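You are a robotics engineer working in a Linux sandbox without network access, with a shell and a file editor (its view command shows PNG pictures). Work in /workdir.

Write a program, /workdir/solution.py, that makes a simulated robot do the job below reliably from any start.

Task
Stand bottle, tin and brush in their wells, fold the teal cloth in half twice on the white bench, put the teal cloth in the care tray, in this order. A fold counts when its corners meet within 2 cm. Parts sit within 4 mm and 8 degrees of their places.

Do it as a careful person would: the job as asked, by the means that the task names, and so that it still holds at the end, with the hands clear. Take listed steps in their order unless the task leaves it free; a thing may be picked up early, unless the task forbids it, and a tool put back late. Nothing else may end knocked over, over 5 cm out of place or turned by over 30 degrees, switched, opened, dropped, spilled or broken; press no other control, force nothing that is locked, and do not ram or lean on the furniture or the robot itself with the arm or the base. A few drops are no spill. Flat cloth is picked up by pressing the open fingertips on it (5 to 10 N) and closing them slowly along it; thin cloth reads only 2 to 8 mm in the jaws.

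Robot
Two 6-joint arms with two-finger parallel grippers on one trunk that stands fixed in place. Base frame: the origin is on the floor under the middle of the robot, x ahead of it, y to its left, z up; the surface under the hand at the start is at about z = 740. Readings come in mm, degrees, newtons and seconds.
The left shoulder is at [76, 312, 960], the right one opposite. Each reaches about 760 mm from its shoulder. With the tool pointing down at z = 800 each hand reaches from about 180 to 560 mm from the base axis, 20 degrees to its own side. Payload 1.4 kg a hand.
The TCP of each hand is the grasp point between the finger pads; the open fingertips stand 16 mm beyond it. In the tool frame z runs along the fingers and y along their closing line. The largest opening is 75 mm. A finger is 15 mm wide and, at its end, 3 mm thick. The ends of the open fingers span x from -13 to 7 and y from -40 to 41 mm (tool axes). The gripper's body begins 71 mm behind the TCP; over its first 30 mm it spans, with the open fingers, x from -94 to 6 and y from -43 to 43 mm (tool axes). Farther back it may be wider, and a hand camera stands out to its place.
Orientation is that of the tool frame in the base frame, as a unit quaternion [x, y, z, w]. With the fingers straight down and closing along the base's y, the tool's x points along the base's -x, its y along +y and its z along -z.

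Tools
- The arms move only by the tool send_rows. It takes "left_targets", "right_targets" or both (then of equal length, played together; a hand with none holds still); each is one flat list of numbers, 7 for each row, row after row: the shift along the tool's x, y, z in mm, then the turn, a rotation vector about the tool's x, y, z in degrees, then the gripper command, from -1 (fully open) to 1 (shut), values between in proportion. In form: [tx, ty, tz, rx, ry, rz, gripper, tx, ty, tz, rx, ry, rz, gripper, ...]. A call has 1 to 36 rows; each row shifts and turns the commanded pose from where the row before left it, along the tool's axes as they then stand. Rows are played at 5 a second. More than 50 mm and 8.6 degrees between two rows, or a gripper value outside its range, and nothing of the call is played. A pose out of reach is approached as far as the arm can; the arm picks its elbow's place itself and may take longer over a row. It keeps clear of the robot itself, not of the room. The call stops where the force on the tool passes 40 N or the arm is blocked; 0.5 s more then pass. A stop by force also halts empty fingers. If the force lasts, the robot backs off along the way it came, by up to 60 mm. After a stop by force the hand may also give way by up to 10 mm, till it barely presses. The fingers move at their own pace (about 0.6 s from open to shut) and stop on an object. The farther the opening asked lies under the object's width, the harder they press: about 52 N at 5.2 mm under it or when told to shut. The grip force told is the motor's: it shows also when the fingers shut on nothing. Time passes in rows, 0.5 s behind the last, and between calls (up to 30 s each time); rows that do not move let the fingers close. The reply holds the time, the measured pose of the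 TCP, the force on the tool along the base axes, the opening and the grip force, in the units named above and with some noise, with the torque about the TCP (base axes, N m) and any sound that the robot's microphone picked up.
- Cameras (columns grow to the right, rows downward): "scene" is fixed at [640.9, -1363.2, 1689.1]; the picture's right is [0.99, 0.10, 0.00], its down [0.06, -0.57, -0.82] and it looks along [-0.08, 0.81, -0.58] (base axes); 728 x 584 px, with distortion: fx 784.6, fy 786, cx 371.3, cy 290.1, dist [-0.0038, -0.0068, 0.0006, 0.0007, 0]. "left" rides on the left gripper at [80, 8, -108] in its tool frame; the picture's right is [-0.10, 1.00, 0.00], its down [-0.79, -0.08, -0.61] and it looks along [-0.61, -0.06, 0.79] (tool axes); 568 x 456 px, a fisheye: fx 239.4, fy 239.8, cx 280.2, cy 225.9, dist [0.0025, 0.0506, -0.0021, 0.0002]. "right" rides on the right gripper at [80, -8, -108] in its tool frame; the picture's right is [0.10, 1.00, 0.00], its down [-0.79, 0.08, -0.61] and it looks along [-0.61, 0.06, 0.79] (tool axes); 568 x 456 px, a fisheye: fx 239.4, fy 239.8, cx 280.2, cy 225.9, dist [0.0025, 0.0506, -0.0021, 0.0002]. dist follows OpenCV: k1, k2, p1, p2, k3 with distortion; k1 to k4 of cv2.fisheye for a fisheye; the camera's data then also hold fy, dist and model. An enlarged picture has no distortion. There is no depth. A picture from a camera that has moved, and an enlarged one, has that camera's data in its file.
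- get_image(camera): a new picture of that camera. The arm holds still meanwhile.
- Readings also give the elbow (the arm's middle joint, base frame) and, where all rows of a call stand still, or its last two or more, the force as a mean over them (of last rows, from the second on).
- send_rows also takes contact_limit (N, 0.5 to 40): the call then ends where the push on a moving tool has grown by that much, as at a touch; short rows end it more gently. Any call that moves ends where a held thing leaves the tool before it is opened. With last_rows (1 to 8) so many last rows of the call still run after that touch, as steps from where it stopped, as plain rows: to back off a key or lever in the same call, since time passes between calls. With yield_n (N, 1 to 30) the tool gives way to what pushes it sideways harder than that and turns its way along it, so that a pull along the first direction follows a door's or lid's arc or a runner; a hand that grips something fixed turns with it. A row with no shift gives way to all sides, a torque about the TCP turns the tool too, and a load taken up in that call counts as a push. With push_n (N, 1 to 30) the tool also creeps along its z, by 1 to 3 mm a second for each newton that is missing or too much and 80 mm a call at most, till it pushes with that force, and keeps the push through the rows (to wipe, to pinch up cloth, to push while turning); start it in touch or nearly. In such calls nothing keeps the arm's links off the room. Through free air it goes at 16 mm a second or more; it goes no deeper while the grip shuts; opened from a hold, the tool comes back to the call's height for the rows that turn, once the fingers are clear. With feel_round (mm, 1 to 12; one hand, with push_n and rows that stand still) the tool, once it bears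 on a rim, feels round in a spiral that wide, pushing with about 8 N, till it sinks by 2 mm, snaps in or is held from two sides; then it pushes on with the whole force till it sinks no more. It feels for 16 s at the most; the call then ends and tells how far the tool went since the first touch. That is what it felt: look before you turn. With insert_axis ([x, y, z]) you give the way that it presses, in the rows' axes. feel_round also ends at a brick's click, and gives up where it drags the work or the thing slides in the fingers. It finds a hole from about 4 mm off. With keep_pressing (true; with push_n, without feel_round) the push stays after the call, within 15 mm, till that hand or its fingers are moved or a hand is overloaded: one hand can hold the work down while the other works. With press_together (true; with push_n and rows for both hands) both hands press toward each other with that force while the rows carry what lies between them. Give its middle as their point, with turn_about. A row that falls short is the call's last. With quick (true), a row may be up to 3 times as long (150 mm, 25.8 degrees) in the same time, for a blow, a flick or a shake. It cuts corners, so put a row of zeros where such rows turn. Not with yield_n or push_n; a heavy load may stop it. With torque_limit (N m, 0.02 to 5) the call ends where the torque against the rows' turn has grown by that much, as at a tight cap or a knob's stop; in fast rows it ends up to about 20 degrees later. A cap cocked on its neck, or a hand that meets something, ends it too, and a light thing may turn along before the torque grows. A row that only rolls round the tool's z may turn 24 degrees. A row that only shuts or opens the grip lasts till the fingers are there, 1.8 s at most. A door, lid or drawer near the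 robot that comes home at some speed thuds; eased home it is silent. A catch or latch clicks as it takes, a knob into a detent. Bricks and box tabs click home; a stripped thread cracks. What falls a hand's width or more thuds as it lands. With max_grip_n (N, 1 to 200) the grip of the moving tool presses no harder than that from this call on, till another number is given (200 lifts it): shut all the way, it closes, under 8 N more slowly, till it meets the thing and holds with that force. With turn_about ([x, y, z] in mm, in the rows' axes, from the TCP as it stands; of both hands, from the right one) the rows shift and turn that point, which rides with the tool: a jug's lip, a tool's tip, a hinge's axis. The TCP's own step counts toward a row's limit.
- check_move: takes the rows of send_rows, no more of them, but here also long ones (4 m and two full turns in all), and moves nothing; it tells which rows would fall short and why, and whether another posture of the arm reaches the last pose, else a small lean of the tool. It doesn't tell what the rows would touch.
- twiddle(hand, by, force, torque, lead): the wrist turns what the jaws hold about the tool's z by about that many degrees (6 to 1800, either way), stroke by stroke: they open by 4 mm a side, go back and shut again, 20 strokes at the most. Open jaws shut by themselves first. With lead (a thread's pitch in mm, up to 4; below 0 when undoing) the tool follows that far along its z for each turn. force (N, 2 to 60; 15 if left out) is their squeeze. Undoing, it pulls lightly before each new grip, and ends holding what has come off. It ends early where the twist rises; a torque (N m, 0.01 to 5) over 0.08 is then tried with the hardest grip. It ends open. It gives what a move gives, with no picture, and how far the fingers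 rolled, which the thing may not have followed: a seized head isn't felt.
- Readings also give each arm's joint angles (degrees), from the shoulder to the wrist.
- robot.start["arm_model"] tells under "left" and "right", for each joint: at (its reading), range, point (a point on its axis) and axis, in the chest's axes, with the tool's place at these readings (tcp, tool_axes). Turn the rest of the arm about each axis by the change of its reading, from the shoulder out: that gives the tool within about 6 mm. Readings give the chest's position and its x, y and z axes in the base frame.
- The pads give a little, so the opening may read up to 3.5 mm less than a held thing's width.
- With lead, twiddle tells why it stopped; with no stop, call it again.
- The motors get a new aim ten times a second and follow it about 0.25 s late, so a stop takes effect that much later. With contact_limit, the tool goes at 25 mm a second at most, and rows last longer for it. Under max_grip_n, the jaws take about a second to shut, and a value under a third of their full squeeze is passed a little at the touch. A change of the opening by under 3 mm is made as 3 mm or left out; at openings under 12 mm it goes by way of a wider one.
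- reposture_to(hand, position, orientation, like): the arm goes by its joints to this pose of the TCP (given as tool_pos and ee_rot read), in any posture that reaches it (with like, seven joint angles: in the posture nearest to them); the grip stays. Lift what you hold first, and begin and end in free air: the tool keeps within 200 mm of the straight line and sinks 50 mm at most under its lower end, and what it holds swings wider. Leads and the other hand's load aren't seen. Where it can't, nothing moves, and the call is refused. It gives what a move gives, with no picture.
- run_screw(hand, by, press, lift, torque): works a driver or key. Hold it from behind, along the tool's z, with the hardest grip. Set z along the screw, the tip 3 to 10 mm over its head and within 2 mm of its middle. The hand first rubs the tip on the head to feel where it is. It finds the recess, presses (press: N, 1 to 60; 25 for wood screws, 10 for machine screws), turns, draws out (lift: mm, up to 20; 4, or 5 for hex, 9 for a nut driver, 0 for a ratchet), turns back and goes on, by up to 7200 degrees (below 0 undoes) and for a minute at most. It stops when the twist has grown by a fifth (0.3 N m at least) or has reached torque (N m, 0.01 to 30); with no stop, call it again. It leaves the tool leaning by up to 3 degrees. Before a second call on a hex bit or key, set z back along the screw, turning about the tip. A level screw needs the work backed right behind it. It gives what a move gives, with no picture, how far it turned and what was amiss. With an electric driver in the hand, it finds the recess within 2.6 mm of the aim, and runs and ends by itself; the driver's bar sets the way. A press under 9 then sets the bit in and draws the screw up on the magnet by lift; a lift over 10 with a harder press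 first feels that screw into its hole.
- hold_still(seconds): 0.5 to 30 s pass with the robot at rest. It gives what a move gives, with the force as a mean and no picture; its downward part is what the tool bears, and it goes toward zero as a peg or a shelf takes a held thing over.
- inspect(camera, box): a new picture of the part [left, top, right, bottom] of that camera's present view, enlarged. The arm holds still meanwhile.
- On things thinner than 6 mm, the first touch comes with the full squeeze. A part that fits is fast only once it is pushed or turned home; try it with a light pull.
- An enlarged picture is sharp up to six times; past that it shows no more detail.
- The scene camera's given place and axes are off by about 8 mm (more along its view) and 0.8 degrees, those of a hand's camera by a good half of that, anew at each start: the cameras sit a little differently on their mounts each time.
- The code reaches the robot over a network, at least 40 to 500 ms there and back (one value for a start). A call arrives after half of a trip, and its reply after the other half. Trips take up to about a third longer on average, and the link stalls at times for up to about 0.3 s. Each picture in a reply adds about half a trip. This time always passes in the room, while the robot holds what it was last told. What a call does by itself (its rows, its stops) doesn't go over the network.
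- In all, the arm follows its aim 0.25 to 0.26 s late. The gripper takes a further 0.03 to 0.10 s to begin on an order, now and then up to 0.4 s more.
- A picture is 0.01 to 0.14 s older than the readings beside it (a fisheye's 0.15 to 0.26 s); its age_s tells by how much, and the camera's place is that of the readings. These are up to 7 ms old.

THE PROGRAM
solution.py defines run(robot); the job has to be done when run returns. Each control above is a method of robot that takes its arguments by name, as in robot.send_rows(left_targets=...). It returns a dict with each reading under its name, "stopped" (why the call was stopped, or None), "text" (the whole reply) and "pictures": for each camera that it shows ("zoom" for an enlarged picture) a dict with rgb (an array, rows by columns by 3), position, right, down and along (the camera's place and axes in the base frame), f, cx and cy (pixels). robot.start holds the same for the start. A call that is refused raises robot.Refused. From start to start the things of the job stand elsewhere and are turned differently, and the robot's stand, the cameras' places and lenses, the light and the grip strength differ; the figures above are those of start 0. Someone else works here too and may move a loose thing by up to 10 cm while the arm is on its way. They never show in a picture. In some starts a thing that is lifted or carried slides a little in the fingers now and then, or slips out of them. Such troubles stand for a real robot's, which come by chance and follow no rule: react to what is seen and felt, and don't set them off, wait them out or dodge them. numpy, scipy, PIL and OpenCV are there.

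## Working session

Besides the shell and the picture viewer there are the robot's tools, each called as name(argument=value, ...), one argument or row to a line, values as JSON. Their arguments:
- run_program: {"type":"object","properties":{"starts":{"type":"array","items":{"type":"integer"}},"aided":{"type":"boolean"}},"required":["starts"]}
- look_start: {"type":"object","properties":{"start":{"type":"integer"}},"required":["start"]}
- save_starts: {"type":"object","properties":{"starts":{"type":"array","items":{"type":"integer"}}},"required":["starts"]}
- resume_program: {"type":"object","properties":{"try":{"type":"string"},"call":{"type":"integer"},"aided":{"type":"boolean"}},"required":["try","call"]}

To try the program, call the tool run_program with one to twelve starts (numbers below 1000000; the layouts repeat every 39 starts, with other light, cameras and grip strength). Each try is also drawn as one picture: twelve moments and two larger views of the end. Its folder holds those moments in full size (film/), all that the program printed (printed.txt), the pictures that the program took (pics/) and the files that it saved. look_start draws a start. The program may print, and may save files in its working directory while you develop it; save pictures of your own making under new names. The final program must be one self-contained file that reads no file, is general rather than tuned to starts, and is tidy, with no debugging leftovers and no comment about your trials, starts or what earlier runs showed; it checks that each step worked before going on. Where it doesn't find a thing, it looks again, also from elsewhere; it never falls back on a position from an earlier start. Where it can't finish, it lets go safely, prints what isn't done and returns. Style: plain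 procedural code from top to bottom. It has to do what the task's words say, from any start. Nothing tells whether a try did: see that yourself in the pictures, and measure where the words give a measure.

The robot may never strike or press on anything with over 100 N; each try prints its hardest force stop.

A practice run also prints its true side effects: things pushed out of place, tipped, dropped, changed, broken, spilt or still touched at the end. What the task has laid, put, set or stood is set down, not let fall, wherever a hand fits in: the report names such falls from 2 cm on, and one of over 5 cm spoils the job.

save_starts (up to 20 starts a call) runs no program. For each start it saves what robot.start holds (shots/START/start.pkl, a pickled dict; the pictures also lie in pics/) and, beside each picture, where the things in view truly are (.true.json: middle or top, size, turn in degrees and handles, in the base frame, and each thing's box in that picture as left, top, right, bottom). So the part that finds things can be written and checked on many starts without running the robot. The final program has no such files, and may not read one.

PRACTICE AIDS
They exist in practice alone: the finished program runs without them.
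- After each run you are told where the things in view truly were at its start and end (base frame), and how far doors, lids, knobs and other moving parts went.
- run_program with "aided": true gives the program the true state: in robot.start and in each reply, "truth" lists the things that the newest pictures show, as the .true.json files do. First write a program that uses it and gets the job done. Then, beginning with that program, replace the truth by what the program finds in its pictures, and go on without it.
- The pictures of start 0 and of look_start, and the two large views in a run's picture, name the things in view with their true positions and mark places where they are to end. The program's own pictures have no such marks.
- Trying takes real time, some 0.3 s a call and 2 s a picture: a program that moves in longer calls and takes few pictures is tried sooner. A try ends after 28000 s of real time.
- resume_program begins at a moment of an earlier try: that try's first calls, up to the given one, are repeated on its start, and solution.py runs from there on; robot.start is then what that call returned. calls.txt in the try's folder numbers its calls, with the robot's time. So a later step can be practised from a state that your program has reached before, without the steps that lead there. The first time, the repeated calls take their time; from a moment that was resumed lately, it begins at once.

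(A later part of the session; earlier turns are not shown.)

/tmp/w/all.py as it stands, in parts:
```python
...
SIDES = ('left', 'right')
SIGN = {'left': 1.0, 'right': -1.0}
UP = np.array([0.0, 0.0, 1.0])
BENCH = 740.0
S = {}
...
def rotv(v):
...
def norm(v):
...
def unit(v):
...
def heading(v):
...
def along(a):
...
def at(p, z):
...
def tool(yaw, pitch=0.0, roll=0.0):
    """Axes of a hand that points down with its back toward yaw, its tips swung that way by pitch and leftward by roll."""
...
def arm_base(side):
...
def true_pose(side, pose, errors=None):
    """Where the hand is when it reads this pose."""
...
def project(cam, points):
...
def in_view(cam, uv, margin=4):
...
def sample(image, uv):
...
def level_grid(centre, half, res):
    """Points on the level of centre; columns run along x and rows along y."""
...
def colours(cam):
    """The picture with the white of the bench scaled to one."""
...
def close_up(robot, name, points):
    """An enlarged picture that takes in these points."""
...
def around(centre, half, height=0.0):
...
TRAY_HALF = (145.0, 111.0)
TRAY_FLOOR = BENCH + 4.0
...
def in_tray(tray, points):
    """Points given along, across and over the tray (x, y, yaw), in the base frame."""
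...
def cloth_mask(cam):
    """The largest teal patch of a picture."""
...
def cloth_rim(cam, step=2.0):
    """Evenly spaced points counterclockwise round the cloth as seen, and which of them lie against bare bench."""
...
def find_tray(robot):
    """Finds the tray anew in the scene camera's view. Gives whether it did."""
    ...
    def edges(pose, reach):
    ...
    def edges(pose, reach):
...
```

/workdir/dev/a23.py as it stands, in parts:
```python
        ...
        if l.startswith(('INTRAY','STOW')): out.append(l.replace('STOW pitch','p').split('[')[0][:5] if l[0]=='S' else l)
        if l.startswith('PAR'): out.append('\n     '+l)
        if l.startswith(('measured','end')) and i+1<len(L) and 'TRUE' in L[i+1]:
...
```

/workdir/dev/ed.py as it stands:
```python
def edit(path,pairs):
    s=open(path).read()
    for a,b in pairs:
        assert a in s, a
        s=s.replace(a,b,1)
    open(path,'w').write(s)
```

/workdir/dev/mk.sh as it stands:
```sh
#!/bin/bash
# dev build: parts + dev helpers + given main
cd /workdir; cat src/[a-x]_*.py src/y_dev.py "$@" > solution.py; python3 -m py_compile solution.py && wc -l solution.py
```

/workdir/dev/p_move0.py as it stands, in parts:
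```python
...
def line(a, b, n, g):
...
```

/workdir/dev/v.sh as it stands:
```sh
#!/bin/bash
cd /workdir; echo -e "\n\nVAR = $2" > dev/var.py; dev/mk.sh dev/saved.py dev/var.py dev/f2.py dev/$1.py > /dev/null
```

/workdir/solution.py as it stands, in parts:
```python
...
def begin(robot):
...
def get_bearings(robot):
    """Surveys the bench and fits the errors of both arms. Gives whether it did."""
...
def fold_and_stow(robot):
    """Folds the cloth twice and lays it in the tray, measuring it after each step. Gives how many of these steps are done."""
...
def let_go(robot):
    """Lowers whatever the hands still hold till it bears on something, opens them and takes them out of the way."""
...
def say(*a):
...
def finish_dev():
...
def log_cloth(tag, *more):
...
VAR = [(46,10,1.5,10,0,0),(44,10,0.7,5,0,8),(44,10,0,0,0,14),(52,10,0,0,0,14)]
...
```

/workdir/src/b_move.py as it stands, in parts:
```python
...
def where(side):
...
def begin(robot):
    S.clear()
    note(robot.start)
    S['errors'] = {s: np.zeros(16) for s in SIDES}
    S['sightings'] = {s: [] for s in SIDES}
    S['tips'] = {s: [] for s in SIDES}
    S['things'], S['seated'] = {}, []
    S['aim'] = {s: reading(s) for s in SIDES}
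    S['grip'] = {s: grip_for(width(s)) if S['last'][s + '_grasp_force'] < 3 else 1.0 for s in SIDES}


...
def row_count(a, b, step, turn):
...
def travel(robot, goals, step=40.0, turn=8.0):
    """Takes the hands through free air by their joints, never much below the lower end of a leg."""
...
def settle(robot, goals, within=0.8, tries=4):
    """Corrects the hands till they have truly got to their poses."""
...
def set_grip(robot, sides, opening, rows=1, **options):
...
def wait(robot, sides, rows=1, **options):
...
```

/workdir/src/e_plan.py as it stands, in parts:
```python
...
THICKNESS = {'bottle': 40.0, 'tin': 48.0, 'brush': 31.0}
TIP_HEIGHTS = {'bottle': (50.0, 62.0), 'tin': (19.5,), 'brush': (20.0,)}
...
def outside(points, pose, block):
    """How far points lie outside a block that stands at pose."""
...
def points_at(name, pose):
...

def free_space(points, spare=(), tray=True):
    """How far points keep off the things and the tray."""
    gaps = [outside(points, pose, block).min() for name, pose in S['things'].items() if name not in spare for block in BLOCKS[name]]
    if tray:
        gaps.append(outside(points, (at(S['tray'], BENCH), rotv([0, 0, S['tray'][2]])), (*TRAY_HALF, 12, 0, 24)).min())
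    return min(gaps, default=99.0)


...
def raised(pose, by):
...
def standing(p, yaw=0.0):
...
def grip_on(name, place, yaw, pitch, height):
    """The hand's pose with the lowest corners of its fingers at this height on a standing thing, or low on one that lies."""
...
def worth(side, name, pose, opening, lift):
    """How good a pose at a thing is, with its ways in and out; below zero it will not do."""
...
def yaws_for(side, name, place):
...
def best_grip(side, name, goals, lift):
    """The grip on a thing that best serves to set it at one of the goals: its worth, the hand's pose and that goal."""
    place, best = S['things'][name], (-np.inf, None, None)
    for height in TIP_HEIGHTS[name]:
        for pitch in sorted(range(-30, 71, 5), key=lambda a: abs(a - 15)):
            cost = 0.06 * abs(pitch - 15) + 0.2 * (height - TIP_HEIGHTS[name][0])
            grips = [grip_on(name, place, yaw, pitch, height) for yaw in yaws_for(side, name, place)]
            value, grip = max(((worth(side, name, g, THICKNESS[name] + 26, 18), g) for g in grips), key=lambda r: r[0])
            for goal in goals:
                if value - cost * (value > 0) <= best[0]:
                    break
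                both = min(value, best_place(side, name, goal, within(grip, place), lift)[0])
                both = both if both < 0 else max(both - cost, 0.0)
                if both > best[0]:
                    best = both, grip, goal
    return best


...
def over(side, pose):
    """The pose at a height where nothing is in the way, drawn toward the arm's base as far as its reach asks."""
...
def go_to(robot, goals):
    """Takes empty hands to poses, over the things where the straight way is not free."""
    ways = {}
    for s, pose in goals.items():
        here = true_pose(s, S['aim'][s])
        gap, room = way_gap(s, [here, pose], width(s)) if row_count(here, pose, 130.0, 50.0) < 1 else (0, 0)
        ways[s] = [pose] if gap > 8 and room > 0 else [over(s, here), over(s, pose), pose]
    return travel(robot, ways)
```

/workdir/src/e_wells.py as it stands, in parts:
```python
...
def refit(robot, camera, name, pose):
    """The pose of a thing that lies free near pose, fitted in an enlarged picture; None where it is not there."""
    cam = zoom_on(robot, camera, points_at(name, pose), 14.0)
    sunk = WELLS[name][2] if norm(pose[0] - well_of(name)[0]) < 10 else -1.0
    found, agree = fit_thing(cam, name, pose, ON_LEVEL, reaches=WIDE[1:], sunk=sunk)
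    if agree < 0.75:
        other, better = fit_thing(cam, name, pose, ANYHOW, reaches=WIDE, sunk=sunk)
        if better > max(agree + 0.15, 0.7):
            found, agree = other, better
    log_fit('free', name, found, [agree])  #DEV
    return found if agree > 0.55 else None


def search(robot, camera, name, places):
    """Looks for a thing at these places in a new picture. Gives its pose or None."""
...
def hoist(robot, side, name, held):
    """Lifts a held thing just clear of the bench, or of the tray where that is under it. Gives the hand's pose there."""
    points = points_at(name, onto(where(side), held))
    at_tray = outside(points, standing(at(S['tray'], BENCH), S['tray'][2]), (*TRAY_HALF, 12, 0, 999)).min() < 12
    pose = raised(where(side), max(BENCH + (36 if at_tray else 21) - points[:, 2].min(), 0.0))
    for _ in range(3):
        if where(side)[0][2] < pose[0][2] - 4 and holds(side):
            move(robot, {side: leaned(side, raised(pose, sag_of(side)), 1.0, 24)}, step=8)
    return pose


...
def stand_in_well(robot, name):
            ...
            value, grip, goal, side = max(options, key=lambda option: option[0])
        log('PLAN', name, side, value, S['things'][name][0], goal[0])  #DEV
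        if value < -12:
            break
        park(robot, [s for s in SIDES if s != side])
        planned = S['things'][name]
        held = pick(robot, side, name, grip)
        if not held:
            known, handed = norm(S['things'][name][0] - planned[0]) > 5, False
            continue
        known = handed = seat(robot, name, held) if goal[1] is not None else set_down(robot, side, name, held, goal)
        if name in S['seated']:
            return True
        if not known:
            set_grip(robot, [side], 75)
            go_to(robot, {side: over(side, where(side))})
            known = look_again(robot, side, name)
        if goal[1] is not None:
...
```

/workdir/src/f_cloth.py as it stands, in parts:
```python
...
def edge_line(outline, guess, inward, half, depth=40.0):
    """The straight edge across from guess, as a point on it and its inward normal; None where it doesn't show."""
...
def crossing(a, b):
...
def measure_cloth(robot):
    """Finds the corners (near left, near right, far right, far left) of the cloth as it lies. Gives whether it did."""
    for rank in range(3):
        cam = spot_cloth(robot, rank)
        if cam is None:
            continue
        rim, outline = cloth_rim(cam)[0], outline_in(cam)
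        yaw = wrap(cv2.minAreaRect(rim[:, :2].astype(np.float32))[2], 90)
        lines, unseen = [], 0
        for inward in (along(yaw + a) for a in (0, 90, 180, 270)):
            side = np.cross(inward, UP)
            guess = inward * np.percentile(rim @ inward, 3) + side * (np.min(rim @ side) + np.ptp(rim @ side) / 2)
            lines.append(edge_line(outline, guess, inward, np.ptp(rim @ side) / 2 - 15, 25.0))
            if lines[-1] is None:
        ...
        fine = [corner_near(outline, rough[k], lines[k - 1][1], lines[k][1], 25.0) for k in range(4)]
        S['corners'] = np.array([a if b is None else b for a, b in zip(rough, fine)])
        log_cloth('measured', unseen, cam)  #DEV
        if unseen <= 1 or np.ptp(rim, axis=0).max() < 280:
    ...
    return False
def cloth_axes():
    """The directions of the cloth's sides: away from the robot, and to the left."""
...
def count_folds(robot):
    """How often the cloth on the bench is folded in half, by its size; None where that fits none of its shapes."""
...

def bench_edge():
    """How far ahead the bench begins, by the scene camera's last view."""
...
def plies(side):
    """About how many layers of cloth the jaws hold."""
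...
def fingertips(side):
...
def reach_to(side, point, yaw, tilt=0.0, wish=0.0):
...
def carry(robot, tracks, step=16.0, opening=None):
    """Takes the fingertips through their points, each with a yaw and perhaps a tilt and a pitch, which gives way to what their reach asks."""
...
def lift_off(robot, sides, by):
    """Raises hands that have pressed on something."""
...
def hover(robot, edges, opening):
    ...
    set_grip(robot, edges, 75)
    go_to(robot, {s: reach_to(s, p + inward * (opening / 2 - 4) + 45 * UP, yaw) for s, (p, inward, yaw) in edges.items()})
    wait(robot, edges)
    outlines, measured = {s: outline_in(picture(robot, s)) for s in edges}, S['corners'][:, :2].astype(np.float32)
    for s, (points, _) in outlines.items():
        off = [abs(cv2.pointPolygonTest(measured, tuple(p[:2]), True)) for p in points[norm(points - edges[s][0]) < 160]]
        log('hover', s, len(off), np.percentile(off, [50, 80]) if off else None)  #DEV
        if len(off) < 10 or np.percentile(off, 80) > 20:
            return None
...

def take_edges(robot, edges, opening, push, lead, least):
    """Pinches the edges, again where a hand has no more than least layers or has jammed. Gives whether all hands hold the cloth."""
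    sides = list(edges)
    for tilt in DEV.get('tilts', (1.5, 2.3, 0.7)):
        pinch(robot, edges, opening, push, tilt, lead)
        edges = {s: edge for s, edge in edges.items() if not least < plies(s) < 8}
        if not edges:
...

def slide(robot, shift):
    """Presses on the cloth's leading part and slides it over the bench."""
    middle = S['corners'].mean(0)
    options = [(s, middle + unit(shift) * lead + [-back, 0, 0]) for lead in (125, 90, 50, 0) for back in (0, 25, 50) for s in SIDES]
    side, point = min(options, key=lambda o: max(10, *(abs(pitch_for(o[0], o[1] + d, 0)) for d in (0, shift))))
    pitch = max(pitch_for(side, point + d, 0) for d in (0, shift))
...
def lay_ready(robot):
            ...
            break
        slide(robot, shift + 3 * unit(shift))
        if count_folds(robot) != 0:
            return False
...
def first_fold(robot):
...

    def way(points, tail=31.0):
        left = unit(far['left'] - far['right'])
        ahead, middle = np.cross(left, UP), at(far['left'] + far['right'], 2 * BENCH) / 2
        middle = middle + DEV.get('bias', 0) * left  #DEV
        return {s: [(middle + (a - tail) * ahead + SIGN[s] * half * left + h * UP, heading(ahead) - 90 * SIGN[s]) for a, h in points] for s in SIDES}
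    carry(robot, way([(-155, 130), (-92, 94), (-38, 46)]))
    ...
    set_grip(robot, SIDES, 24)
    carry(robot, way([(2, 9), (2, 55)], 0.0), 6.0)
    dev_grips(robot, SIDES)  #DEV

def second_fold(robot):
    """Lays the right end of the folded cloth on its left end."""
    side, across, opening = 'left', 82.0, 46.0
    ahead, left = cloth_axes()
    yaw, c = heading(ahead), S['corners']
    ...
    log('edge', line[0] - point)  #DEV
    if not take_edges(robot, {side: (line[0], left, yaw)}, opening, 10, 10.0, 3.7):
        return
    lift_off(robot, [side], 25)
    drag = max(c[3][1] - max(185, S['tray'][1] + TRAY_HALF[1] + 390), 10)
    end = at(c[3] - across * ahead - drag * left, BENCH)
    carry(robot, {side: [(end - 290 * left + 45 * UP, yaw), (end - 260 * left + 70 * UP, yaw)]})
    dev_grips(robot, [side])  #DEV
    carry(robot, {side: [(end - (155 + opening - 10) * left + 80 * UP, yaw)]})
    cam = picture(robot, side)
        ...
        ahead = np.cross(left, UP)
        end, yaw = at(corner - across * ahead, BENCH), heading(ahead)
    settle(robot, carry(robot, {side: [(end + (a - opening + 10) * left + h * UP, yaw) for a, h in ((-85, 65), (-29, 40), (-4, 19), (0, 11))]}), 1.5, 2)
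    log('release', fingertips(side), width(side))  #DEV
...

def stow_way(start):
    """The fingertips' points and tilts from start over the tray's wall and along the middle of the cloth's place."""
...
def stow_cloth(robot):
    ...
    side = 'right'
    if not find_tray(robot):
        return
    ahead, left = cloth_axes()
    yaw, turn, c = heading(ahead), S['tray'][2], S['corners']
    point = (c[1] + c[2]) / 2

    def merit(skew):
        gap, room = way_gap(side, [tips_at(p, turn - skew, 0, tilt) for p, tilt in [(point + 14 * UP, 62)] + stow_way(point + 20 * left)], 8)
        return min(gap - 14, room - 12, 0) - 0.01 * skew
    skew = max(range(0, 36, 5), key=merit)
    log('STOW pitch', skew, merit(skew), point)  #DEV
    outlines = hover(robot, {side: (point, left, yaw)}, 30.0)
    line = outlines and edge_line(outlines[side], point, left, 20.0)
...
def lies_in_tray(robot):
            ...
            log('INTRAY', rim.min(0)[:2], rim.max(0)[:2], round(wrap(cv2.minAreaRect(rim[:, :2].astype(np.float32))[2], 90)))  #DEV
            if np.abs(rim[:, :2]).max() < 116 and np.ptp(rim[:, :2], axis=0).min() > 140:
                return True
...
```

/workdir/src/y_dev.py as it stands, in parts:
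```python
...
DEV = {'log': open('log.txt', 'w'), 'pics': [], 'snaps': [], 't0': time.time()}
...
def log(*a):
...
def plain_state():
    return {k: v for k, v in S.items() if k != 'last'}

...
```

View /workdir/dev/last.png

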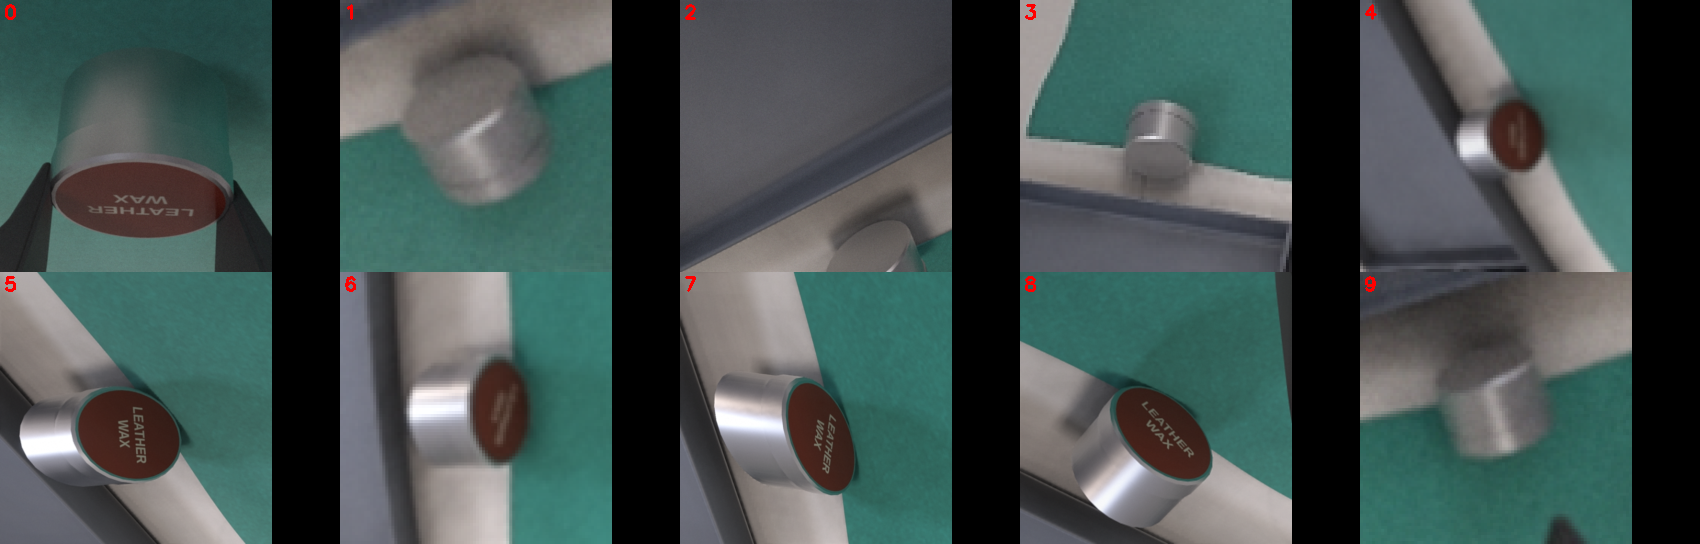

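```bash
cd /workdir && cp -r src src_before_fixes && python3 - <<'EOF'
import sys; sys.path.insert(0,'dev')
from ed import edit
edit('src/f_cloth.py',[
# keep the picture
("""        S['corners'] = np.array([a if b is None else b for a, b in zip(rough, fine)])
""","""        S['corners'], S['cloth_view'] = np.array([a if b is None else b for a, b in zip(rough, fine)]), cam
"""),
("""def bench_edge():""","""def ruffles():
    \"\"\"The points well inside the folded cloth at which a loose flap showed when it was measured.\"\"\"
    cam, grid = S['cloth_view'], level_grid(S['corners'].mean(0), (130, 130), 1.0)
    uv = project(cam, grid)
    inside = cv2.erode(sample(cloth_mask(cam).astype(np.uint8), uv) * in_view(cam, uv), np.ones((41, 41))) > 0
    light = np.log(cv2.GaussianBlur(sample(colours(cam)[..., 1], uv), (0, 0), 1.0) + 0.02)
    return grid[inside & (norm(np.stack(np.gradient(light), -1)) > 0.03)]


def bench_edge():"""),
("""    go_to(robot, {s: reach_to(s, p + inward * (opening / 2 - 4) + 45 * UP, yaw) for s, (p, inward, yaw) in edges.items()})
    wait(robot, edges)
""","""    poses = {s: reach_to(s, p + inward * (opening / 2 - 4) + 45 * UP, yaw) for s, (p, inward, yaw) in edges.items()}
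    if go_to(robot, poses):
        go_to(robot, poses)
    wait(robot, edges)
"""),
("""norm(points - edges[s][0]) < 160]]""","""norm(points - edges[s][0]) < 130]]"""),
("""np.percentile(off, 80) > 20:""","""np.percentile(off, 80) > 22:"""),
("""def take_edges(robot, edges, opening, push, lead, least):
    \"\"\"Pinches the edges, again where a hand has no more than least layers or has jammed.""","""def take_edges(robot, edges, opening, push, lead, least):
    \"\"\"Pinches the edges, again where a hand has no more than least layers or has jammed."""),
("DEV.get('tilts', (1.5, 2.3, 0.7))","(1.5, 2.3, 0.7)"),
("least < plies(s) < 8}","least < plies(s) < 7.5}"),
("""def slide(robot, shift):
    \"\"\"Presses on the cloth's leading part and slides it over the bench.\"\"\"
    middle = S['corners'].mean(0)
    options = [(s, middle + unit(shift) * lead + [-back, 0, 0]) for lead in (125, 90, 50, 0) for back in (0, 25, 50) for s in SIDES]
    side, point = min(options,""","""def slide(robot, points, shift):
    \"\"\"Presses on the cloth at the first of these points that is in easy reach, and slides it.\"\"\"
    options = [(s, point) for point in points for s in SIDES]
    side, point = min(options,"""),
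("""        slide(robot, shift + 3 * unit(shift))
""","""        points = [c.mean(0) + unit(shift) * lead + [-back, 0, 0] for lead in (125, 90, 50, 0) for back in (0, 25, 50)]
        slide(robot, points, shift + 3 * unit(shift))
"""),
("""    def way(points, tail=31.0):
""","""    # The pinched corners trail the fingers by a tail, which is the shorter the more cloth lies spread ahead of them.
    spread = {s: (far[s] - fingertips(s))[0] - 250 if seen[s] is not None else 0.0 for s in SIDES}
    tails = {s: tail - np.clip(spread[s] - np.clip(spread[s], -2, 2), -15, 20) for s, tail in zip(SIDES, (34.0, 29.0))}
    log('tails', tails)  #DEV

    def way(points, trailing=True):
"""),
("middle + (a - tail) * ahead + SIGN[s] * half * left + h * UP, heading(ahead) - 90 * SIGN[s]) for a, h in points] for s in SIDES}",
 "middle + (a - trailing * tails[s]) * ahead + SIGN[s] * half * left + h * UP, heading(ahead) - 90 * SIGN[s])\n                    for a, h in points] for s in SIDES}"),
("way([(2, 9), (2, 55)], 0.0)","way([(2, 9), (2, 55)], False)"),
("""def second_fold(robot):""","""def lifts_all(robot, side, point, inward, yaw):
    \"\"\"Lifts a pinched edge, and lays it back if a layer stays behind. Gives whether all came along.\"\"\"
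    tips = at(fingertips(side), BENCH)
    lift_off(robot, [side], 45)
    carry(robot, {side: [(tips + 30 * inward + 60 * UP, yaw)]})
    rim = cloth_rim(close_up(robot, 'scene', around(point + 40 * inward + 20 * UP, 100)))[0] - point
    behind = rim[np.abs(rim @ np.cross(inward, UP)) < 15] @ inward
    log('LIFT', round(np.min(behind, initial=99)), round(plies(side), 1))  #DEV
    if np.min(behind, initial=99) > 30:
        return True
    carry(robot, {side: [(tips + 5 * inward + 35 * UP, yaw), (tips - 4 * inward + 9 * UP, yaw)]})
    set_grip(robot, [side], 24)
    carry(robot, {side: [(at(point, BENCH + height) - 12 * inward, yaw) for height in (9, 55)]}, 6.0)
    return False


def second_fold(robot):"""),
("""    side, across, opening = 'left', 82.0, 46.0
""","""    side, across, opening, tail = 'left', 82.0, 46.0, 39.0
"""),
("""    if not take_edges(robot, {side: (line[0], left, yaw)}, opening, 10, 10.0, 3.7):
        return
    lift_off(robot, [side], 25)
""","""    far_line = edge_line(outlines[side], c[2] + 55 * left, -ahead, 35.0)  #DEV
    log('ACROSS', far_line and round((crossing(line, far_line) - line[0]) @ ahead, 1))  #DEV
    if not take_edges(robot, {side: (line[0], left, yaw)}, opening, 10, 10.0, 2.0) or not lifts_all(robot, side, line[0], left, yaw):
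        return
"""),
("[(end - 290 * left + 45 * UP, yaw), (end - 260 * left + 70 * UP, yaw)]","[(end - 280 * left + 55 * UP, yaw), (end - 260 * left + 70 * UP, yaw)]"),
("end - (155 + opening - 10) * left","end - (152 + tail) * left"),
("at(corner - across * ahead, BENCH), heading(ahead)","at(corner - (across + 2) * ahead, BENCH), heading(ahead)"),
("end + (a - opening + 10) * left","end + (a - tail) * left"),
("""def stow_way(start):""","""def smooth(robot):
    \"\"\"Strokes out a corner that the second fold has left turned over. Gives whether the cloth then lies folded twice.\"\"\"
    side = 'left'
    for _ in range(2):
        rough, c = ruffles(), S['corners']
        log('RUFFLES', len(rough))  #DEV
        if len(rough) < 250:
            break
        ahead, left = cloth_axes()
        near = norm(rough.mean(0) - c[0]) < norm(rough.mean(0) - c[3])
        corner, inward, yaw = at(c[0 if near else 3], BENCH), ahead if near else -ahead, heading(ahead)
        way = [corner + a * inward - b * left + h * UP for a, b, h in ((95, 120, 17), (55, 65, 17), (25, 20, 27), (15, -5, 33))]
        set_grip(robot, [side], 14)
        go_to(robot, {side: reach_to(side, at(way[0], BENCH + 70), yaw)})
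        settle(robot, carry(robot, {side: [(way[0], yaw)]}), 1.5, 2)
        carry(robot, {side: [(p, yaw) for p in way[1:]]}, 7.0)
        carry(robot, {side: [(at(way[-1], BENCH + 70), yaw)]})
        if count_folds(robot) != 2:
            return False
    return True


def stow_way(start):"""),
("""    if not find_tray(robot):
        return
    ahead, left = cloth_axes()
    yaw, turn, c = heading(ahead), S['tray'][2], S['corners']
    point = (c[1] + c[2]) / 2
""","""    if not find_tray(robot):
        return
    crease = (S['corners'][1:3].mean(0) - at(S['tray'], BENCH)) @ along(S['tray'][2] + 90)
    if crease < TRAY_HALF[1]:
        point = at(S['corners'][1:3].mean(0), TRAY_FLOOR + 10) + 30 * along(S['tray'][2] + 90)
        return slide(robot, [point], in_tray(S['tray'], [-34, -62, 14]) - point)
    if not smooth(robot):
        return
    ahead, left = cloth_axes()
    yaw, turn, c = heading(ahead), S['tray'][2], S['corners']
    point = (c[1] + c[2]) / 2
"""),
("""            if np.abs(rim[:, :2]).max() < 116 and""","""            if np.abs(rim[:, :2] - [0, 7]).max() < 122 and np.abs(rim[:, 0]).max() < 116 and"""),
])
edit('src/e_plan.py',[
("""    ways = {}
    for s, pose in goals.items():
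        here = true_pose(s, S['aim'][s])
""","""    ways = {}
    for s, pose in goals.items():
        other = SIDES[s == 'left']
        if other not in goals and norm((where(other)[0] - pose[0])[:2]) < 280:
            aside = 40 * SIGN[other]
            travel(robot, {other: [over(other, where(other)), (at(arm_base(other) + 190 * along(aside), 1000.0), tool(aside, 8))]})
        here = true_pose(s, S['aim'][s])
"""),
("""    \"\"\"Takes empty hands to poses, over the things where the straight way is not free.\"\"\"""",
 """    \"\"\"Takes empty hands to poses, over the things where the straight way is not free. An idle arm that is near turns aside.\"\"\""""),
("""            cost = 0.06 * abs(pitch - 15) + 0.2 * (height - TIP_HEIGHTS[name][0])
            grips = [grip_on(name, place, yaw, pitch, height) for yaw in yaws_for(side, name, place)]
            value, grip = max(((worth(side, name, g, THICKNESS[name] + 26, 18), g) for g in grips), key=lambda r: r[0])
""","""            cost = 0.06 * abs(pitch - 15) + 0.6 * max(pitch - 45, 0) + 0.2 * (height - TIP_HEIGHTS[name][0])
            grips = [grip_on(name, place, yaw, pitch, height) for yaw in yaws_for(side, name, place)]
            grips = [g for g in grips if all(s != side or row_count(g, missed, 25.0, 18.0) > 1 for s, missed in S['missed'][-4:])]
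            value, grip = max(((worth(side, name, g, THICKNESS[name] + 26, 18), g) for g in grips), key=lambda r: r[0], default=(-np.inf, None))
"""),
])
edit('src/b_move.py',[("S['things'], S['seated'] = {}, []","S['things'], S['seated'], S['missed'] = {}, [], []")])
edit('src/e_wells.py',[
("""            known, handed = norm(S['things'][name][0] - planned[0]) > 5, False
""","""            known, handed = norm(S['things'][name][0] - planned[0]) > 12, False
            S['missed'] += [] if known else [(side, grip)]
"""),
("""    return found if agree > 0.55 else None
""","""    return found if agree > 0.55 and -8 < points_at(name, found)[:, 2].min() - BENCH < (30 if sunk > 0 or tray_gap(found[0]) < 40 else 12) else None
"""),
])
edit('src/e_plan.py',[
("""def free_space(points, spare=(), tray=True):""","""def tray_gap(points, height=24.0):
    return outside(points, standing(at(S['tray'], BENCH), S['tray'][2]), (*TRAY_HALF, 12, 0, height)).min()


def free_space(points, spare=(), tray=True):"""),
("""    if tray:
        gaps.append(outside(points, (at(S['tray'], BENCH), rotv([0, 0, S['tray'][2]])), (*TRAY_HALF, 12, 0, 24)).min())
    return min(gaps, default=99.0)""","""    return min(gaps + [tray_gap(points) if tray else 99.0])"""),
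])
edit('src/e_wells.py',[
("""    at_tray = outside(points, standing(at(S['tray'], BENCH), S['tray'][2]), (*TRAY_HALF, 12, 0, 999)).min() < 12
    pose = raised(where(side), max(BENCH + (36 if at_tray else 21) - points[:, 2].min(), 0.0))""",
"""    pose = raised(where(side), max(BENCH + (36 if tray_gap(points, 999.0) < 12 else 21) - points[:, 2].min(), 0.0))"""),
("""    return found if agree > 0.55 and -8 < points_at(name, found)[:, 2].min() - BENCH < (30 if sunk > 0 or tray_gap(found[0]) < 40 else 12) else None
""","""    points = points_at(name, found)
    return found if agree > 0.55 and -10 < points[:, 2].min() - BENCH < (32 if tray_gap(points) < 10 else 13) else None
"""),
])
edit('src/y_dev.py',[("return {k: v for k, v in S.items() if k != 'last'}","return {k: v for k, v in S.items() if k not in ('last', 'cloth_view')}")])
EOF
cat dev/m21.py; grep -n "def run" -A22 dev/m17.py | head -40; grep -h "FIT free" runs/03[58]*/log.txt | python3 -c "
import sys,re,numpy as np
z=[(float(re.search(r'\[([\d.]+)\]',l).group(1)),float(re.search(r'foot \[([^\]]*)\]',l).group(1).split()[2])) for l in sys.stdin]
z=np.array(z); z=z[z[:,0]>.55]; print(len(z),np.percentile(z[:,1],[0,1,5,50,95,99,100]))"
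```

```text
def run(robot):
    import os, re
    n = int(re.search(r'start(\d+)', os.getcwd()).group(1)); k = n // 39; j = [9, 22, 31, 35].index(n % 39)
    V = [(-1.5, 1.5), (0, 1.5), (1, 1.5), (0, 10), (1.5, 10), (2.5, 14)]
    try:
        begin(robot)
        assert get_bearings(robot)
        log_cloth('surveyed')
        assert count_folds(robot) == 0
        first_fold(robot, 0)
        assert count_folds(robot) == 1
        DEV['snaps'] = DEV['snaps'][-1:]
        side = 'left'
        for trial, (end, across) in enumerate([(2, 84), (3, 84), (2, 40), (3, 40)]):
            v = (3 * (trial % 2) + trial // 2 + 3 * j + k) % 6
            ahead, left = cloth_axes()
            inward = left if end == 2 else -left
            point = S['corners'][end] - across * ahead
            for again in range(2):
                set_grip(robot, [side], 75)
                go_to(robot, {side: reach_to(side, point + inward * 19 + 45 * UP, heading(ahead))})
                wait(robot, [side])
                line = edge_line(outline_in(picture(robot, side)), point, inward, 20.0)
                if not line:
                    log('TRIAL none'); break
                pinch(robot, {side: (line[0], inward, heading(ahead))}, 46, 10, *V[v])
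                got = round(plies(side), 1)
                log('TRIAL', end, across, V[v], again, got, round((fingertips(side) - line[0]) @ inward))
                set_grip(robot, [side], 30, push_n=2)
                lift_off(robot, [side], 45)
                if 3.7 < got < 8: break
                dev_grips(robot, [side])
            if trial % 2: measure_cloth(robot)
    finally:
        finish_dev()
25:def run(robot):
26-    import os, re
27-    n = int(re.search(r'start(\d+)', os.getcwd()).group(1)); k = n // 39; j = [9, 22, 31, 35].index(n % 39)
28-    DEV['arc'] = [[(-155, 130), (-92, 94), (-38, 46), (-8, 15)], [(-155, 120), (-95, 82), (-45, 40), (-12, 14)]][k % 3 // 2]
29-    DEV['tail'] = (35, 31, 31)[k % 3]
30-    log('PAR', k % 3, DEV['tail'])
31-    try:
32-        begin(robot)
33-        assert get_bearings(robot)
34-        log_cloth('surveyed')
35-        assert lay_ready(robot) and first_fold(robot) and measure_cloth(robot)
36-        DEV['snaps'] = DEV['snaps'][-1:]
37-        side = 'left'
38-        ahead, left = cloth_axes()
39-        yaw, c = heading(ahead), S['corners']
40-        point = c[2] - 84 * ahead
41-        for trial in range(5):
42-            v = (trial + 3 * j + k) % 5
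43-            hover(robot, {side: (point, left, yaw)}, 46)
44-            line = edge_line(outline_in(picture(robot, side)), point, left, 20.0)
45-            if line is None:
46-                break
47-            point = line[0]
652 [737.2   738.353 739.255 741.    745.345 748.049 758.6  ]
```

```bash
cd /workdir && cat > dev/m28.py <<'EOF'


def run(robot):
    import os, re
    n = int(re.search(r'start(\d+)', os.getcwd()).group(1)); k = n // 39
    try:
        begin(robot)
        assert get_bearings(robot)
        log_cloth('surveyed')
        DEV['bias'] = VAR[k % len(VAR)]
        log('PAR', DEV['bias'])
        say('done', fold_and_stow(robot))
        let_go(robot)
    finally:
        finish_dev()
EOF
dev/v.sh m28 "[5, 5, 0]"; python3 - <<'EOF'
import sys; sys.path.insert(0,'/workdir/dev')
from ed import edit
edit('/workdir/dev/a23.py',[("        if l.startswith('PAR')","        if l.startswith(('LIFT','ACROSS','RUFFLES')): out.append(l[0]+l.split(' ',1)[1].replace(' ','/'))\n        if l.startswith('tails'): out.append('T'+'/'.join('%.0f'%float(x) for x in re.findall(r'[\\d.]+',l)))\n        if l.startswith('PAR')")])
EOF
python3 -c "import py_compile; py_compile.compile('solution.py')"
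```

```text
(no output)
```

run_program(
  starts=[9,48,87,22,61,100,31,70,109,35,74,113],
  aided=true,
)

```text
start 9: the program ran to its end; ended at 229 s after 147 calls; force stops 0; side effects: none; picture: runs/048_start9/film.png
truly, at the start (base frame, mm): polish bottle middle [583.0, 402.0, 797.0], turned 16.0 degrees; wax tin middle [348.0, 379.0, 756.0], turned -12.0 degrees; upholstery brush middle [430.0, 552.0, 758.0], turned 23.0 degrees; teal cloth middle [472.0, 139.0, 741.0], its own corners [[297.0, 318.0, 741.0], [297.0, -25.0, 741.0], [638.0, -33.0, 741.0], [639.0, 311.0, 741.0]], 100% lying open; white bench top [595.0, 135.0, 740.0], turned -90.0 degrees; care tray top [411.0, -175.0, 744.0], turned -90.0 degrees; care tray middle [445.0, -175.0, 752.0], turned -90.0 degrees
truly, at the end (base frame, mm): polish bottle middle [583.0, 402.0, 797.0], turned 16.0 degrees; wax tin middle [348.0, 379.0, 756.0], turned -12.0 degrees; upholstery brush middle [430.0, 552.0, 758.0], turned 23.0 degrees; teal cloth middle [384.0, 262.0, 748.0], its own corners [[464.0, 330.0, 744.0], [438.0, 383.0, 741.0], [440.0, 342.0, 750.0], [461.0, 328.0, 741.0]], 27% lying open; white bench top [595.0, 135.0, 740.0], turned -90.0 degrees; care tray top [411.0, -175.0, 744.0], turned -90.0 degrees; care tray middle [445.0, -175.0, 752.0], turned -90.0 degrees
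done 2

start 48: the program ran to its end; ended at 188 s after 143 calls; force stops 0; side effects: none; picture: runs/048_start48/film.png
truly, at the start (base frame, mm): polish bottle middle [583.0, 402.0, 797.0], turned 16.0 degrees; wax tin middle [348.0, 379.0, 756.0], turned -12.0 degrees; upholstery brush middle [430.0, 552.0, 758.0], turned 23.0 degrees; teal cloth middle [472.0, 139.0, 741.0], its own corners [[297.0, 318.0, 741.0], [297.0, -25.0, 741.0], [638.0, -33.0, 741.0], [639.0, 311.0, 741.0]], 100% lying open; white bench top [595.0, 135.0, 740.0], turned -90.0 degrees; care tray top [411.0, -175.0, 744.0], turned -90.0 degrees; care tray middle [445.0, -175.0, 752.0], turned -90.0 degrees
truly, at the end (base frame, mm): polish bottle middle [583.0, 402.0, 797.0], turned 16.0 degrees; wax tin middle [348.0, 379.0, 756.0], turned -12.0 degrees; upholstery brush middle [430.0, 552.0, 758.0], turned 23.0 degrees; teal cloth middle [411.0, -177.0, 750.0], its own corners [[500.0, -100.0, 747.0], [474.0, -109.0, 748.0], [484.0, -107.0, 774.0], [495.0, -101.0, 745.0]], 26% lying open; white bench top [595.0, 135.0, 740.0], turned -90.0 degrees; care tray top [411.0, -175.0, 744.0], turned -90.0 degrees; care tray middle [445.0, -175.0, 752.0], turned -90.0 degrees
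done 3

start 87: the program ran to its end; ended at 288 s after 177 calls; force stops 0; side effects: none; picture: runs/048_start87/film.png
truly, at the start (base frame, mm): polish bottle middle [583.0, 402.0, 797.0], turned 16.0 degrees; wax tin middle [348.0, 379.0, 756.0], turned -12.0 degrees; upholstery brush middle [430.0, 552.0, 758.0], turned 23.0 degrees; teal cloth middle [472.0, 139.0, 741.0], its own corners [[297.0, 318.0, 741.0], [297.0, -25.0, 741.0], [638.0, -33.0, 741.0], [639.0, 311.0, 741.0]], 100% lying open; white bench top [595.0, 135.0, 740.0], turned -90.0 degrees; care tray top [411.0, -175.0, 744.0], turned -90.0 degrees; care tray middle [445.0, -175.0, 752.0], turned -90.0 degrees
truly, at the end (base frame, mm): polish bottle middle [583.0, 402.0, 797.0], turned 16.0 degrees; wax tin middle [348.0, 379.0, 756.0], turned -12.0 degrees; upholstery brush middle [430.0, 552.0, 758.0], turned 23.0 degrees; teal cloth middle [405.0, -177.0, 750.0], its own corners [[489.0, -99.0, 747.0], [485.0, -95.0, 747.0], [489.0, -105.0, 755.0], [485.0, -98.0, 745.0]], 26% lying open; white bench top [595.0, 135.0, 740.0], turned -90.0 degrees; care tray top [411.0, -175.0, 744.0], turned -90.0 degrees; care tray middle [445.0, -175.0, 752.0], turned -90.0 degrees
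done 3

start 22: the program ran to its end; ended at 290 s after 162 calls; force stops 0; side effects: none; picture: runs/048_start22/film.png
truly, at the start (base frame, mm): polish bottle middle [565.0, 404.0, 797.0], turned 11.0 degrees; wax tin middle [473.0, 426.0, 756.0], turned -64.0 degrees; upholstery brush middle [325.0, 354.0, 758.0], turned -99.0 degrees; teal cloth middle [490.0, 110.0, 741.0], its own corners [[335.0, 307.0, 741.0], [298.0, -35.0, 741.0], [636.0, -79.0, 741.0], [674.0, 262.0, 741.0]], 100% lying open; white bench top [545.0, 85.0, 740.0], turned -90.0 degrees; care tray top [361.0, -225.0, 744.0], turned -90.0 degrees; care tray middle [395.0, -225.0, 752.0], turned -90.0 degrees
truly, at the end (base frame, mm): polish bottle middle [565.0, 404.0, 797.0], turned 11.0 degrees; wax tin middle [473.0, 426.0, 756.0], turned -64.0 degrees; upholstery brush middle [315.0, 360.0, 755.0], turned -114.0 degrees; teal cloth middle [362.0, -224.0, 749.0], its own corners [[446.0, -145.0, 747.0], [451.0, -150.0, 746.0], [443.0, -152.0, 755.0], [445.0, -146.0, 745.0]], 27% lying open; white bench top [545.0, 85.0, 740.0], turned -90.0 degrees; care tray top [361.0, -225.0, 744.0], turned -90.0 degrees
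done 3

start 61: the program ran to its end; ended at 234 s after 131 calls; force stops 0; side effects: none; picture: runs/048_start61/film.png
truly, at the start (base frame, mm): polish bottle middle [565.0, 404.0, 797.0], turned 11.0 degrees; wax tin middle [473.0, 426.0, 756.0], turned -64.0 degrees; upholstery brush middle [325.0, 354.0, 758.0], turned -99.0 degrees; teal cloth middle [490.0, 110.0, 741.0], its own corners [[335.0, 307.0, 741.0], [298.0, -35.0, 741.0], [636.0, -79.0, 741.0], [674.0, 262.0, 741.0]], 100% lying open; white bench top [545.0, 85.0, 740.0], turned -90.0 degrees; care tray top [361.0, -225.0, 744.0], turned -90.0 degrees; care tray middle [395.0, -225.0, 752.0], turned -90.0 degrees
truly, at the end (base frame, mm): polish bottle middle [565.0, 404.0, 797.0], turned 11.0 degrees; wax tin middle [473.0, 426.0, 756.0], turned -64.0 degrees; upholstery brush middle [325.0, 354.0, 758.0], turned -99.0 degrees; teal cloth middle [351.0, -229.0, 751.0], its own corners [[432.0, -147.0, 746.0], [425.0, -147.0, 750.0], [425.0, -149.0, 758.0], [432.0, -150.0, 745.0]], 26% lying open; white bench top [545.0, 85.0, 740.0], turned -90.0 degrees; care tray top [361.0, -225.0, 744.0], turned -90.0 degrees; care tray middle [395.0, -225.0, 752.0], turned -90.0 degrees
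done 3

start 100: the program ran to its end; ended at 216 s after 138 calls; force stops 0; side effects: none; picture: runs/048_start100/film.png
truly, at the start (base frame, mm): polish bottle middle [565.0, 404.0, 797.0], turned 11.0 degrees; wax tin middle [473.0, 426.0, 756.0], turned -64.0 degrees; upholstery brush middle [325.0, 354.0, 758.0], turned -99.0 degrees; teal cloth middle [490.0, 110.0, 741.0], its own corners [[335.0, 307.0, 741.0], [298.0, -35.0, 741.0], [636.0, -79.0, 741.0], [674.0, 262.0, 741.0]], 100% lying open; white bench top [545.0, 85.0, 740.0], turned -90.0 degrees; care tray top [361.0, -225.0, 744.0], turned -90.0 degrees; care tray middle [395.0, -225.0, 752.0], turned -90.0 degrees
truly, at the end (base frame, mm): polish bottle middle [565.0, 404.0, 797.0], turned 11.0 degrees; wax tin middle [473.0, 426.0, 756.0], turned -64.0 degrees; upholstery brush middle [325.0, 354.0, 758.0], turned -99.0 degrees; teal cloth middle [354.0, -226.0, 750.0], its own corners [[441.0, -151.0, 746.0], [433.0, -148.0, 747.0], [436.0, -149.0, 753.0], [440.0, -149.0, 745.0]], 26% lying open; white bench top [545.0, 85.0, 740.0], turned -90.0 degrees; care tray top [361.0, -225.0, 744.0], turned -90.0 degrees; care tray middle [395.0, -225.0, 752.0], turned -90.0 degrees
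done 3

start 31: the program ran to its end; ended at 279 s after 166 calls; force stops 0; side effects: none; picture: runs/048_start31/film.png
truly, at the start (base frame, mm): polish bottle middle [504.0, 446.0, 797.0], turned -155.0 degrees; wax tin middle [378.0, 519.0, 756.0], turned 102.0 degrees; upholstery brush middle [320.0, 422.0, 758.0], turned -87.0 degrees; teal cloth middle [465.0, 178.0, 741.0], its own corners [[260.0, 322.0, 741.0], [323.0, -16.0, 741.0], [660.0, 40.0, 741.0], [597.0, 378.0, 741.0]], 100% lying open; white bench top [545.0, 135.0, 740.0], turned -90.0 degrees; care tray top [361.0, -175.0, 744.0], turned -90.0 degrees; care tray middle [395.0, -175.0, 752.0], turned -90.0 degrees
truly, at the end (base frame, mm): polish bottle middle [504.0, 446.0, 797.0], turned -155.0 degrees; wax tin middle [378.0, 519.0, 756.0], turned 102.0 degrees; upholstery brush middle [320.0, 422.0, 758.0], turned -87.0 degrees; teal cloth middle [358.0, -185.0, 749.0], its own corners [[433.0, -92.0, 747.0], [442.0, -105.0, 745.0], [446.0, -131.0, 746.0], [432.0, -96.0, 745.0]], 28% lying open; white bench top [545.0, 135.0, 740.0], turned -90.0 degrees; care tray top [361.0, -175.0, 744.0], turned -90.0 degrees; care tray middle [395.0, -175.0, 752.0], turned -90.0 degrees
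done 3

start 70: the program ran to its end; ended at 281 s after 198 calls; force stops 0; side effects: none; picture: runs/048_start70/film.png
truly, at the start (base frame, mm): polish bottle middle [504.0, 446.0, 797.0], turned -155.0 degrees; wax tin middle [379.0, 519.0, 756.0], turned 102.0 degrees; upholstery brush middle [320.0, 422.0, 758.0], turned -87.0 degrees; teal cloth middle [465.0, 178.0, 741.0], its own corners [[260.0, 321.0, 741.0], [323.0, -16.0, 741.0], [660.0, 40.0, 741.0], [597.0, 377.0, 741.0]], 100% lying open; white bench top [545.0, 135.0, 740.0], turned -90.0 degrees; care tray top [361.0, -175.0, 744.0], turned -90.0 degrees; care tray middle [395.0, -175.0, 752.0], turned -90.0 degrees
truly, at the end (base frame, mm): polish bottle middle [504.0, 446.0, 797.0], turned -155.0 degrees; wax tin middle [379.0, 519.0, 756.0], turned 102.0 degrees; upholstery brush middle [320.0, 422.0, 758.0], turned -87.0 degrees; teal cloth middle [383.0, 246.0, 747.0], its own corners [[461.0, 327.0, 743.0], [454.0, 336.0, 744.0], [459.0, 326.0, 759.0], [457.0, 326.0, 741.0]], 27% lying open; white bench top [545.0, 135.0, 740.0], turned -90.0 degrees; care tray top [361.0, -175.0, 744.0], turned -90.0 degrees; care tray middle [395.0, -175.0, 752.0], turned -90.0 degrees
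done 2

start 109: the program ran to its end; ended at 256 s after 169 calls; force stops 0; side effects: none; picture: runs/048_start109/film.png
truly, at the start (base frame, mm): polish bottle middle [504.0, 446.0, 797.0], turned -155.0 degrees; wax tin middle [379.0, 519.0, 756.0], turned 102.0 degrees; upholstery brush middle [320.0, 422.0, 758.0], turned -87.0 degrees; teal cloth middle [465.0, 178.0, 741.0], its own corners [[260.0, 321.0, 741.0], [323.0, -16.0, 741.0], [660.0, 40.0, 741.0], [597.0, 377.0, 741.0]], 100% lying open; white bench top [545.0, 135.0, 740.0], turned -90.0 degrees; care tray top [361.0, -175.0, 744.0], turned -90.0 degrees; care tray middle [395.0, -175.0, 752.0], turned -90.0 degrees
truly, at the end (base frame, mm): polish bottle middle [504.0, 446.0, 797.0], turned -155.0 degrees; wax tin middle [379.0, 519.0, 756.0], turned 102.0 degrees; upholstery brush middle [320.0, 422.0, 758.0], turned -87.0 degrees; teal cloth middle [397.0, 236.0, 747.0], its own corners [[480.0, 314.0, 742.0], [469.0, 323.0, 742.0], [472.0, 314.0, 759.0], [475.0, 315.0, 741.0]], 26% lying open; white bench top [545.0, 135.0, 740.0], turned -90.0 degrees; care tray top [361.0, -175.0, 744.0], turned -90.0 degrees; care tray middle [395.0, -175.0, 752.0], turned -90.0 degrees
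done 2

start 35: the program ran to its end; ended at 246 s after 199 calls; force stops 0; side effects: none; picture: runs/048_start35/film.png
truly, at the start (base frame, mm): polish bottle middle [411.0, 470.0, 797.0], turned -111.0 degrees; wax tin middle [302.0, 489.0, 756.0], turned 40.0 degrees; upholstery brush middle [300.0, 381.0, 758.0], turned 31.0 degrees; teal cloth middle [395.0, 98.0, 741.0], its own corners [[220.0, 277.0, 741.0], [220.0, -66.0, 741.0], [561.0, -74.0, 741.0], [562.0, 270.0, 741.0]], 100% lying open; white bench top [495.0, 85.0, 740.0], turned -90.0 degrees; care tray top [311.0, -225.0, 744.0], turned -90.0 degrees; care tray middle [345.0, -225.0, 752.0], turned -90.0 degrees
truly, at the end (base frame, mm): polish bottle middle [411.0, 470.0, 797.0], turned -111.0 degrees; wax tin middle [302.0, 489.0, 756.0], turned 40.0 degrees; upholstery brush middle [300.0, 381.0, 758.0], turned 31.0 degrees; teal cloth middle [307.0, -221.0, 749.0], its own corners [[386.0, -137.0, 750.0], [397.0, -144.0, 746.0], [387.0, -149.0, 759.0], [383.0, -139.0, 745.0]], 27% lying open; white bench top [495.0, 85.0, 740.0], turned -90.0 degrees; care tray top [311.0, -225.0, 744.0], turned -90.0 degrees; care tray middle [345.0, -225.0, 752.0], turned -90.0 degrees
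done 3

start 74: the program ran to its end; ended at 146 s after 122 calls; force stops 0; side effects: none; picture: runs/048_start74/film.png
truly, at the start (base frame, mm): polish bottle middle [411.0, 470.0, 797.0], turned -111.0 degrees; wax tin middle [302.0, 489.0, 756.0], turned 40.0 degrees; upholstery brush middle [300.0, 381.0, 758.0], turned 31.0 degrees; teal cloth middle [395.0, 98.0, 741.0], its own corners [[220.0, 277.0, 741.0], [220.0, -66.0, 741.0], [561.0, -74.0, 741.0], [562.0, 270.0, 741.0]], 100% lying open; white bench top [495.0, 85.0, 740.0], turned -90.0 degrees; care tray top [311.0, -225.0, 744.0], turned -90.0 degrees; care tray middle [345.0, -225.0, 752.0], turned -90.0 degrees
truly, at the end (base frame, mm): polish bottle middle [411.0, 470.0, 797.0], turned -111.0 degrees; wax tin middle [302.0, 489.0, 756.0], turned 40.0 degrees; upholstery brush middle [300.0, 381.0, 758.0], turned 31.0 degrees; teal cloth middle [394.0, 215.0, 747.0], its own corners [[475.0, 290.0, 743.0], [441.0, 282.0, 744.0], [465.0, 304.0, 762.0], [475.0, 285.0, 741.0]], 27% lying open; white bench top [495.0, 85.0, 740.0], turned -90.0 degrees; care tray top [311.0, -225.0, 744.0], turned -90.0 degrees; care tray middle [345.0, -225.0, 752.0], turned -90.0 degrees
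done 1

start 113: the program ran to its end; ended at 200 s after 144 calls; force stops 0; side effects: none; picture: runs/048_start113/film.png
truly, at the start (base frame, mm): polish bottle middle [411.0, 470.0, 797.0], turned -111.0 degrees; wax tin middle [302.0, 489.0, 756.0], turned 40.0 degrees; upholstery brush middle [300.0, 381.0, 758.0], turned 31.0 degrees; teal cloth middle [395.0, 98.0, 741.0], its own corners [[220.0, 277.0, 741.0], [220.0, -66.0, 741.0], [561.0, -74.0, 741.0], [562.0, 270.0, 741.0]], 100% lying open; white bench top [495.0, 85.0, 740.0], turned -90.0 degrees; care tray top [311.0, -225.0, 744.0], turned -90.0 degrees; care tray middle [345.0, -225.0, 752.0], turned -90.0 degrees
truly, at the end (base frame, mm): polish bottle middle [411.0, 470.0, 797.0], turned -111.0 degrees; wax tin middle [302.0, 489.0, 756.0], turned 40.0 degrees; upholstery brush middle [300.0, 381.0, 758.0], turned 31.0 degrees; teal cloth middle [311.0, -227.0, 749.0], its own corners [[398.0, -147.0, 747.0], [398.0, -153.0, 749.0], [396.0, -157.0, 754.0], [390.0, -145.0, 745.0]], 27% lying open; white bench top [495.0, 85.0, 740.0], turned -90.0 degrees; care tray top [311.0, -225.0, 744.0], turned -90.0 degrees; care tray middle [345.0, -225.0, 752.0], turned -90.0 degrees
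done 3
```

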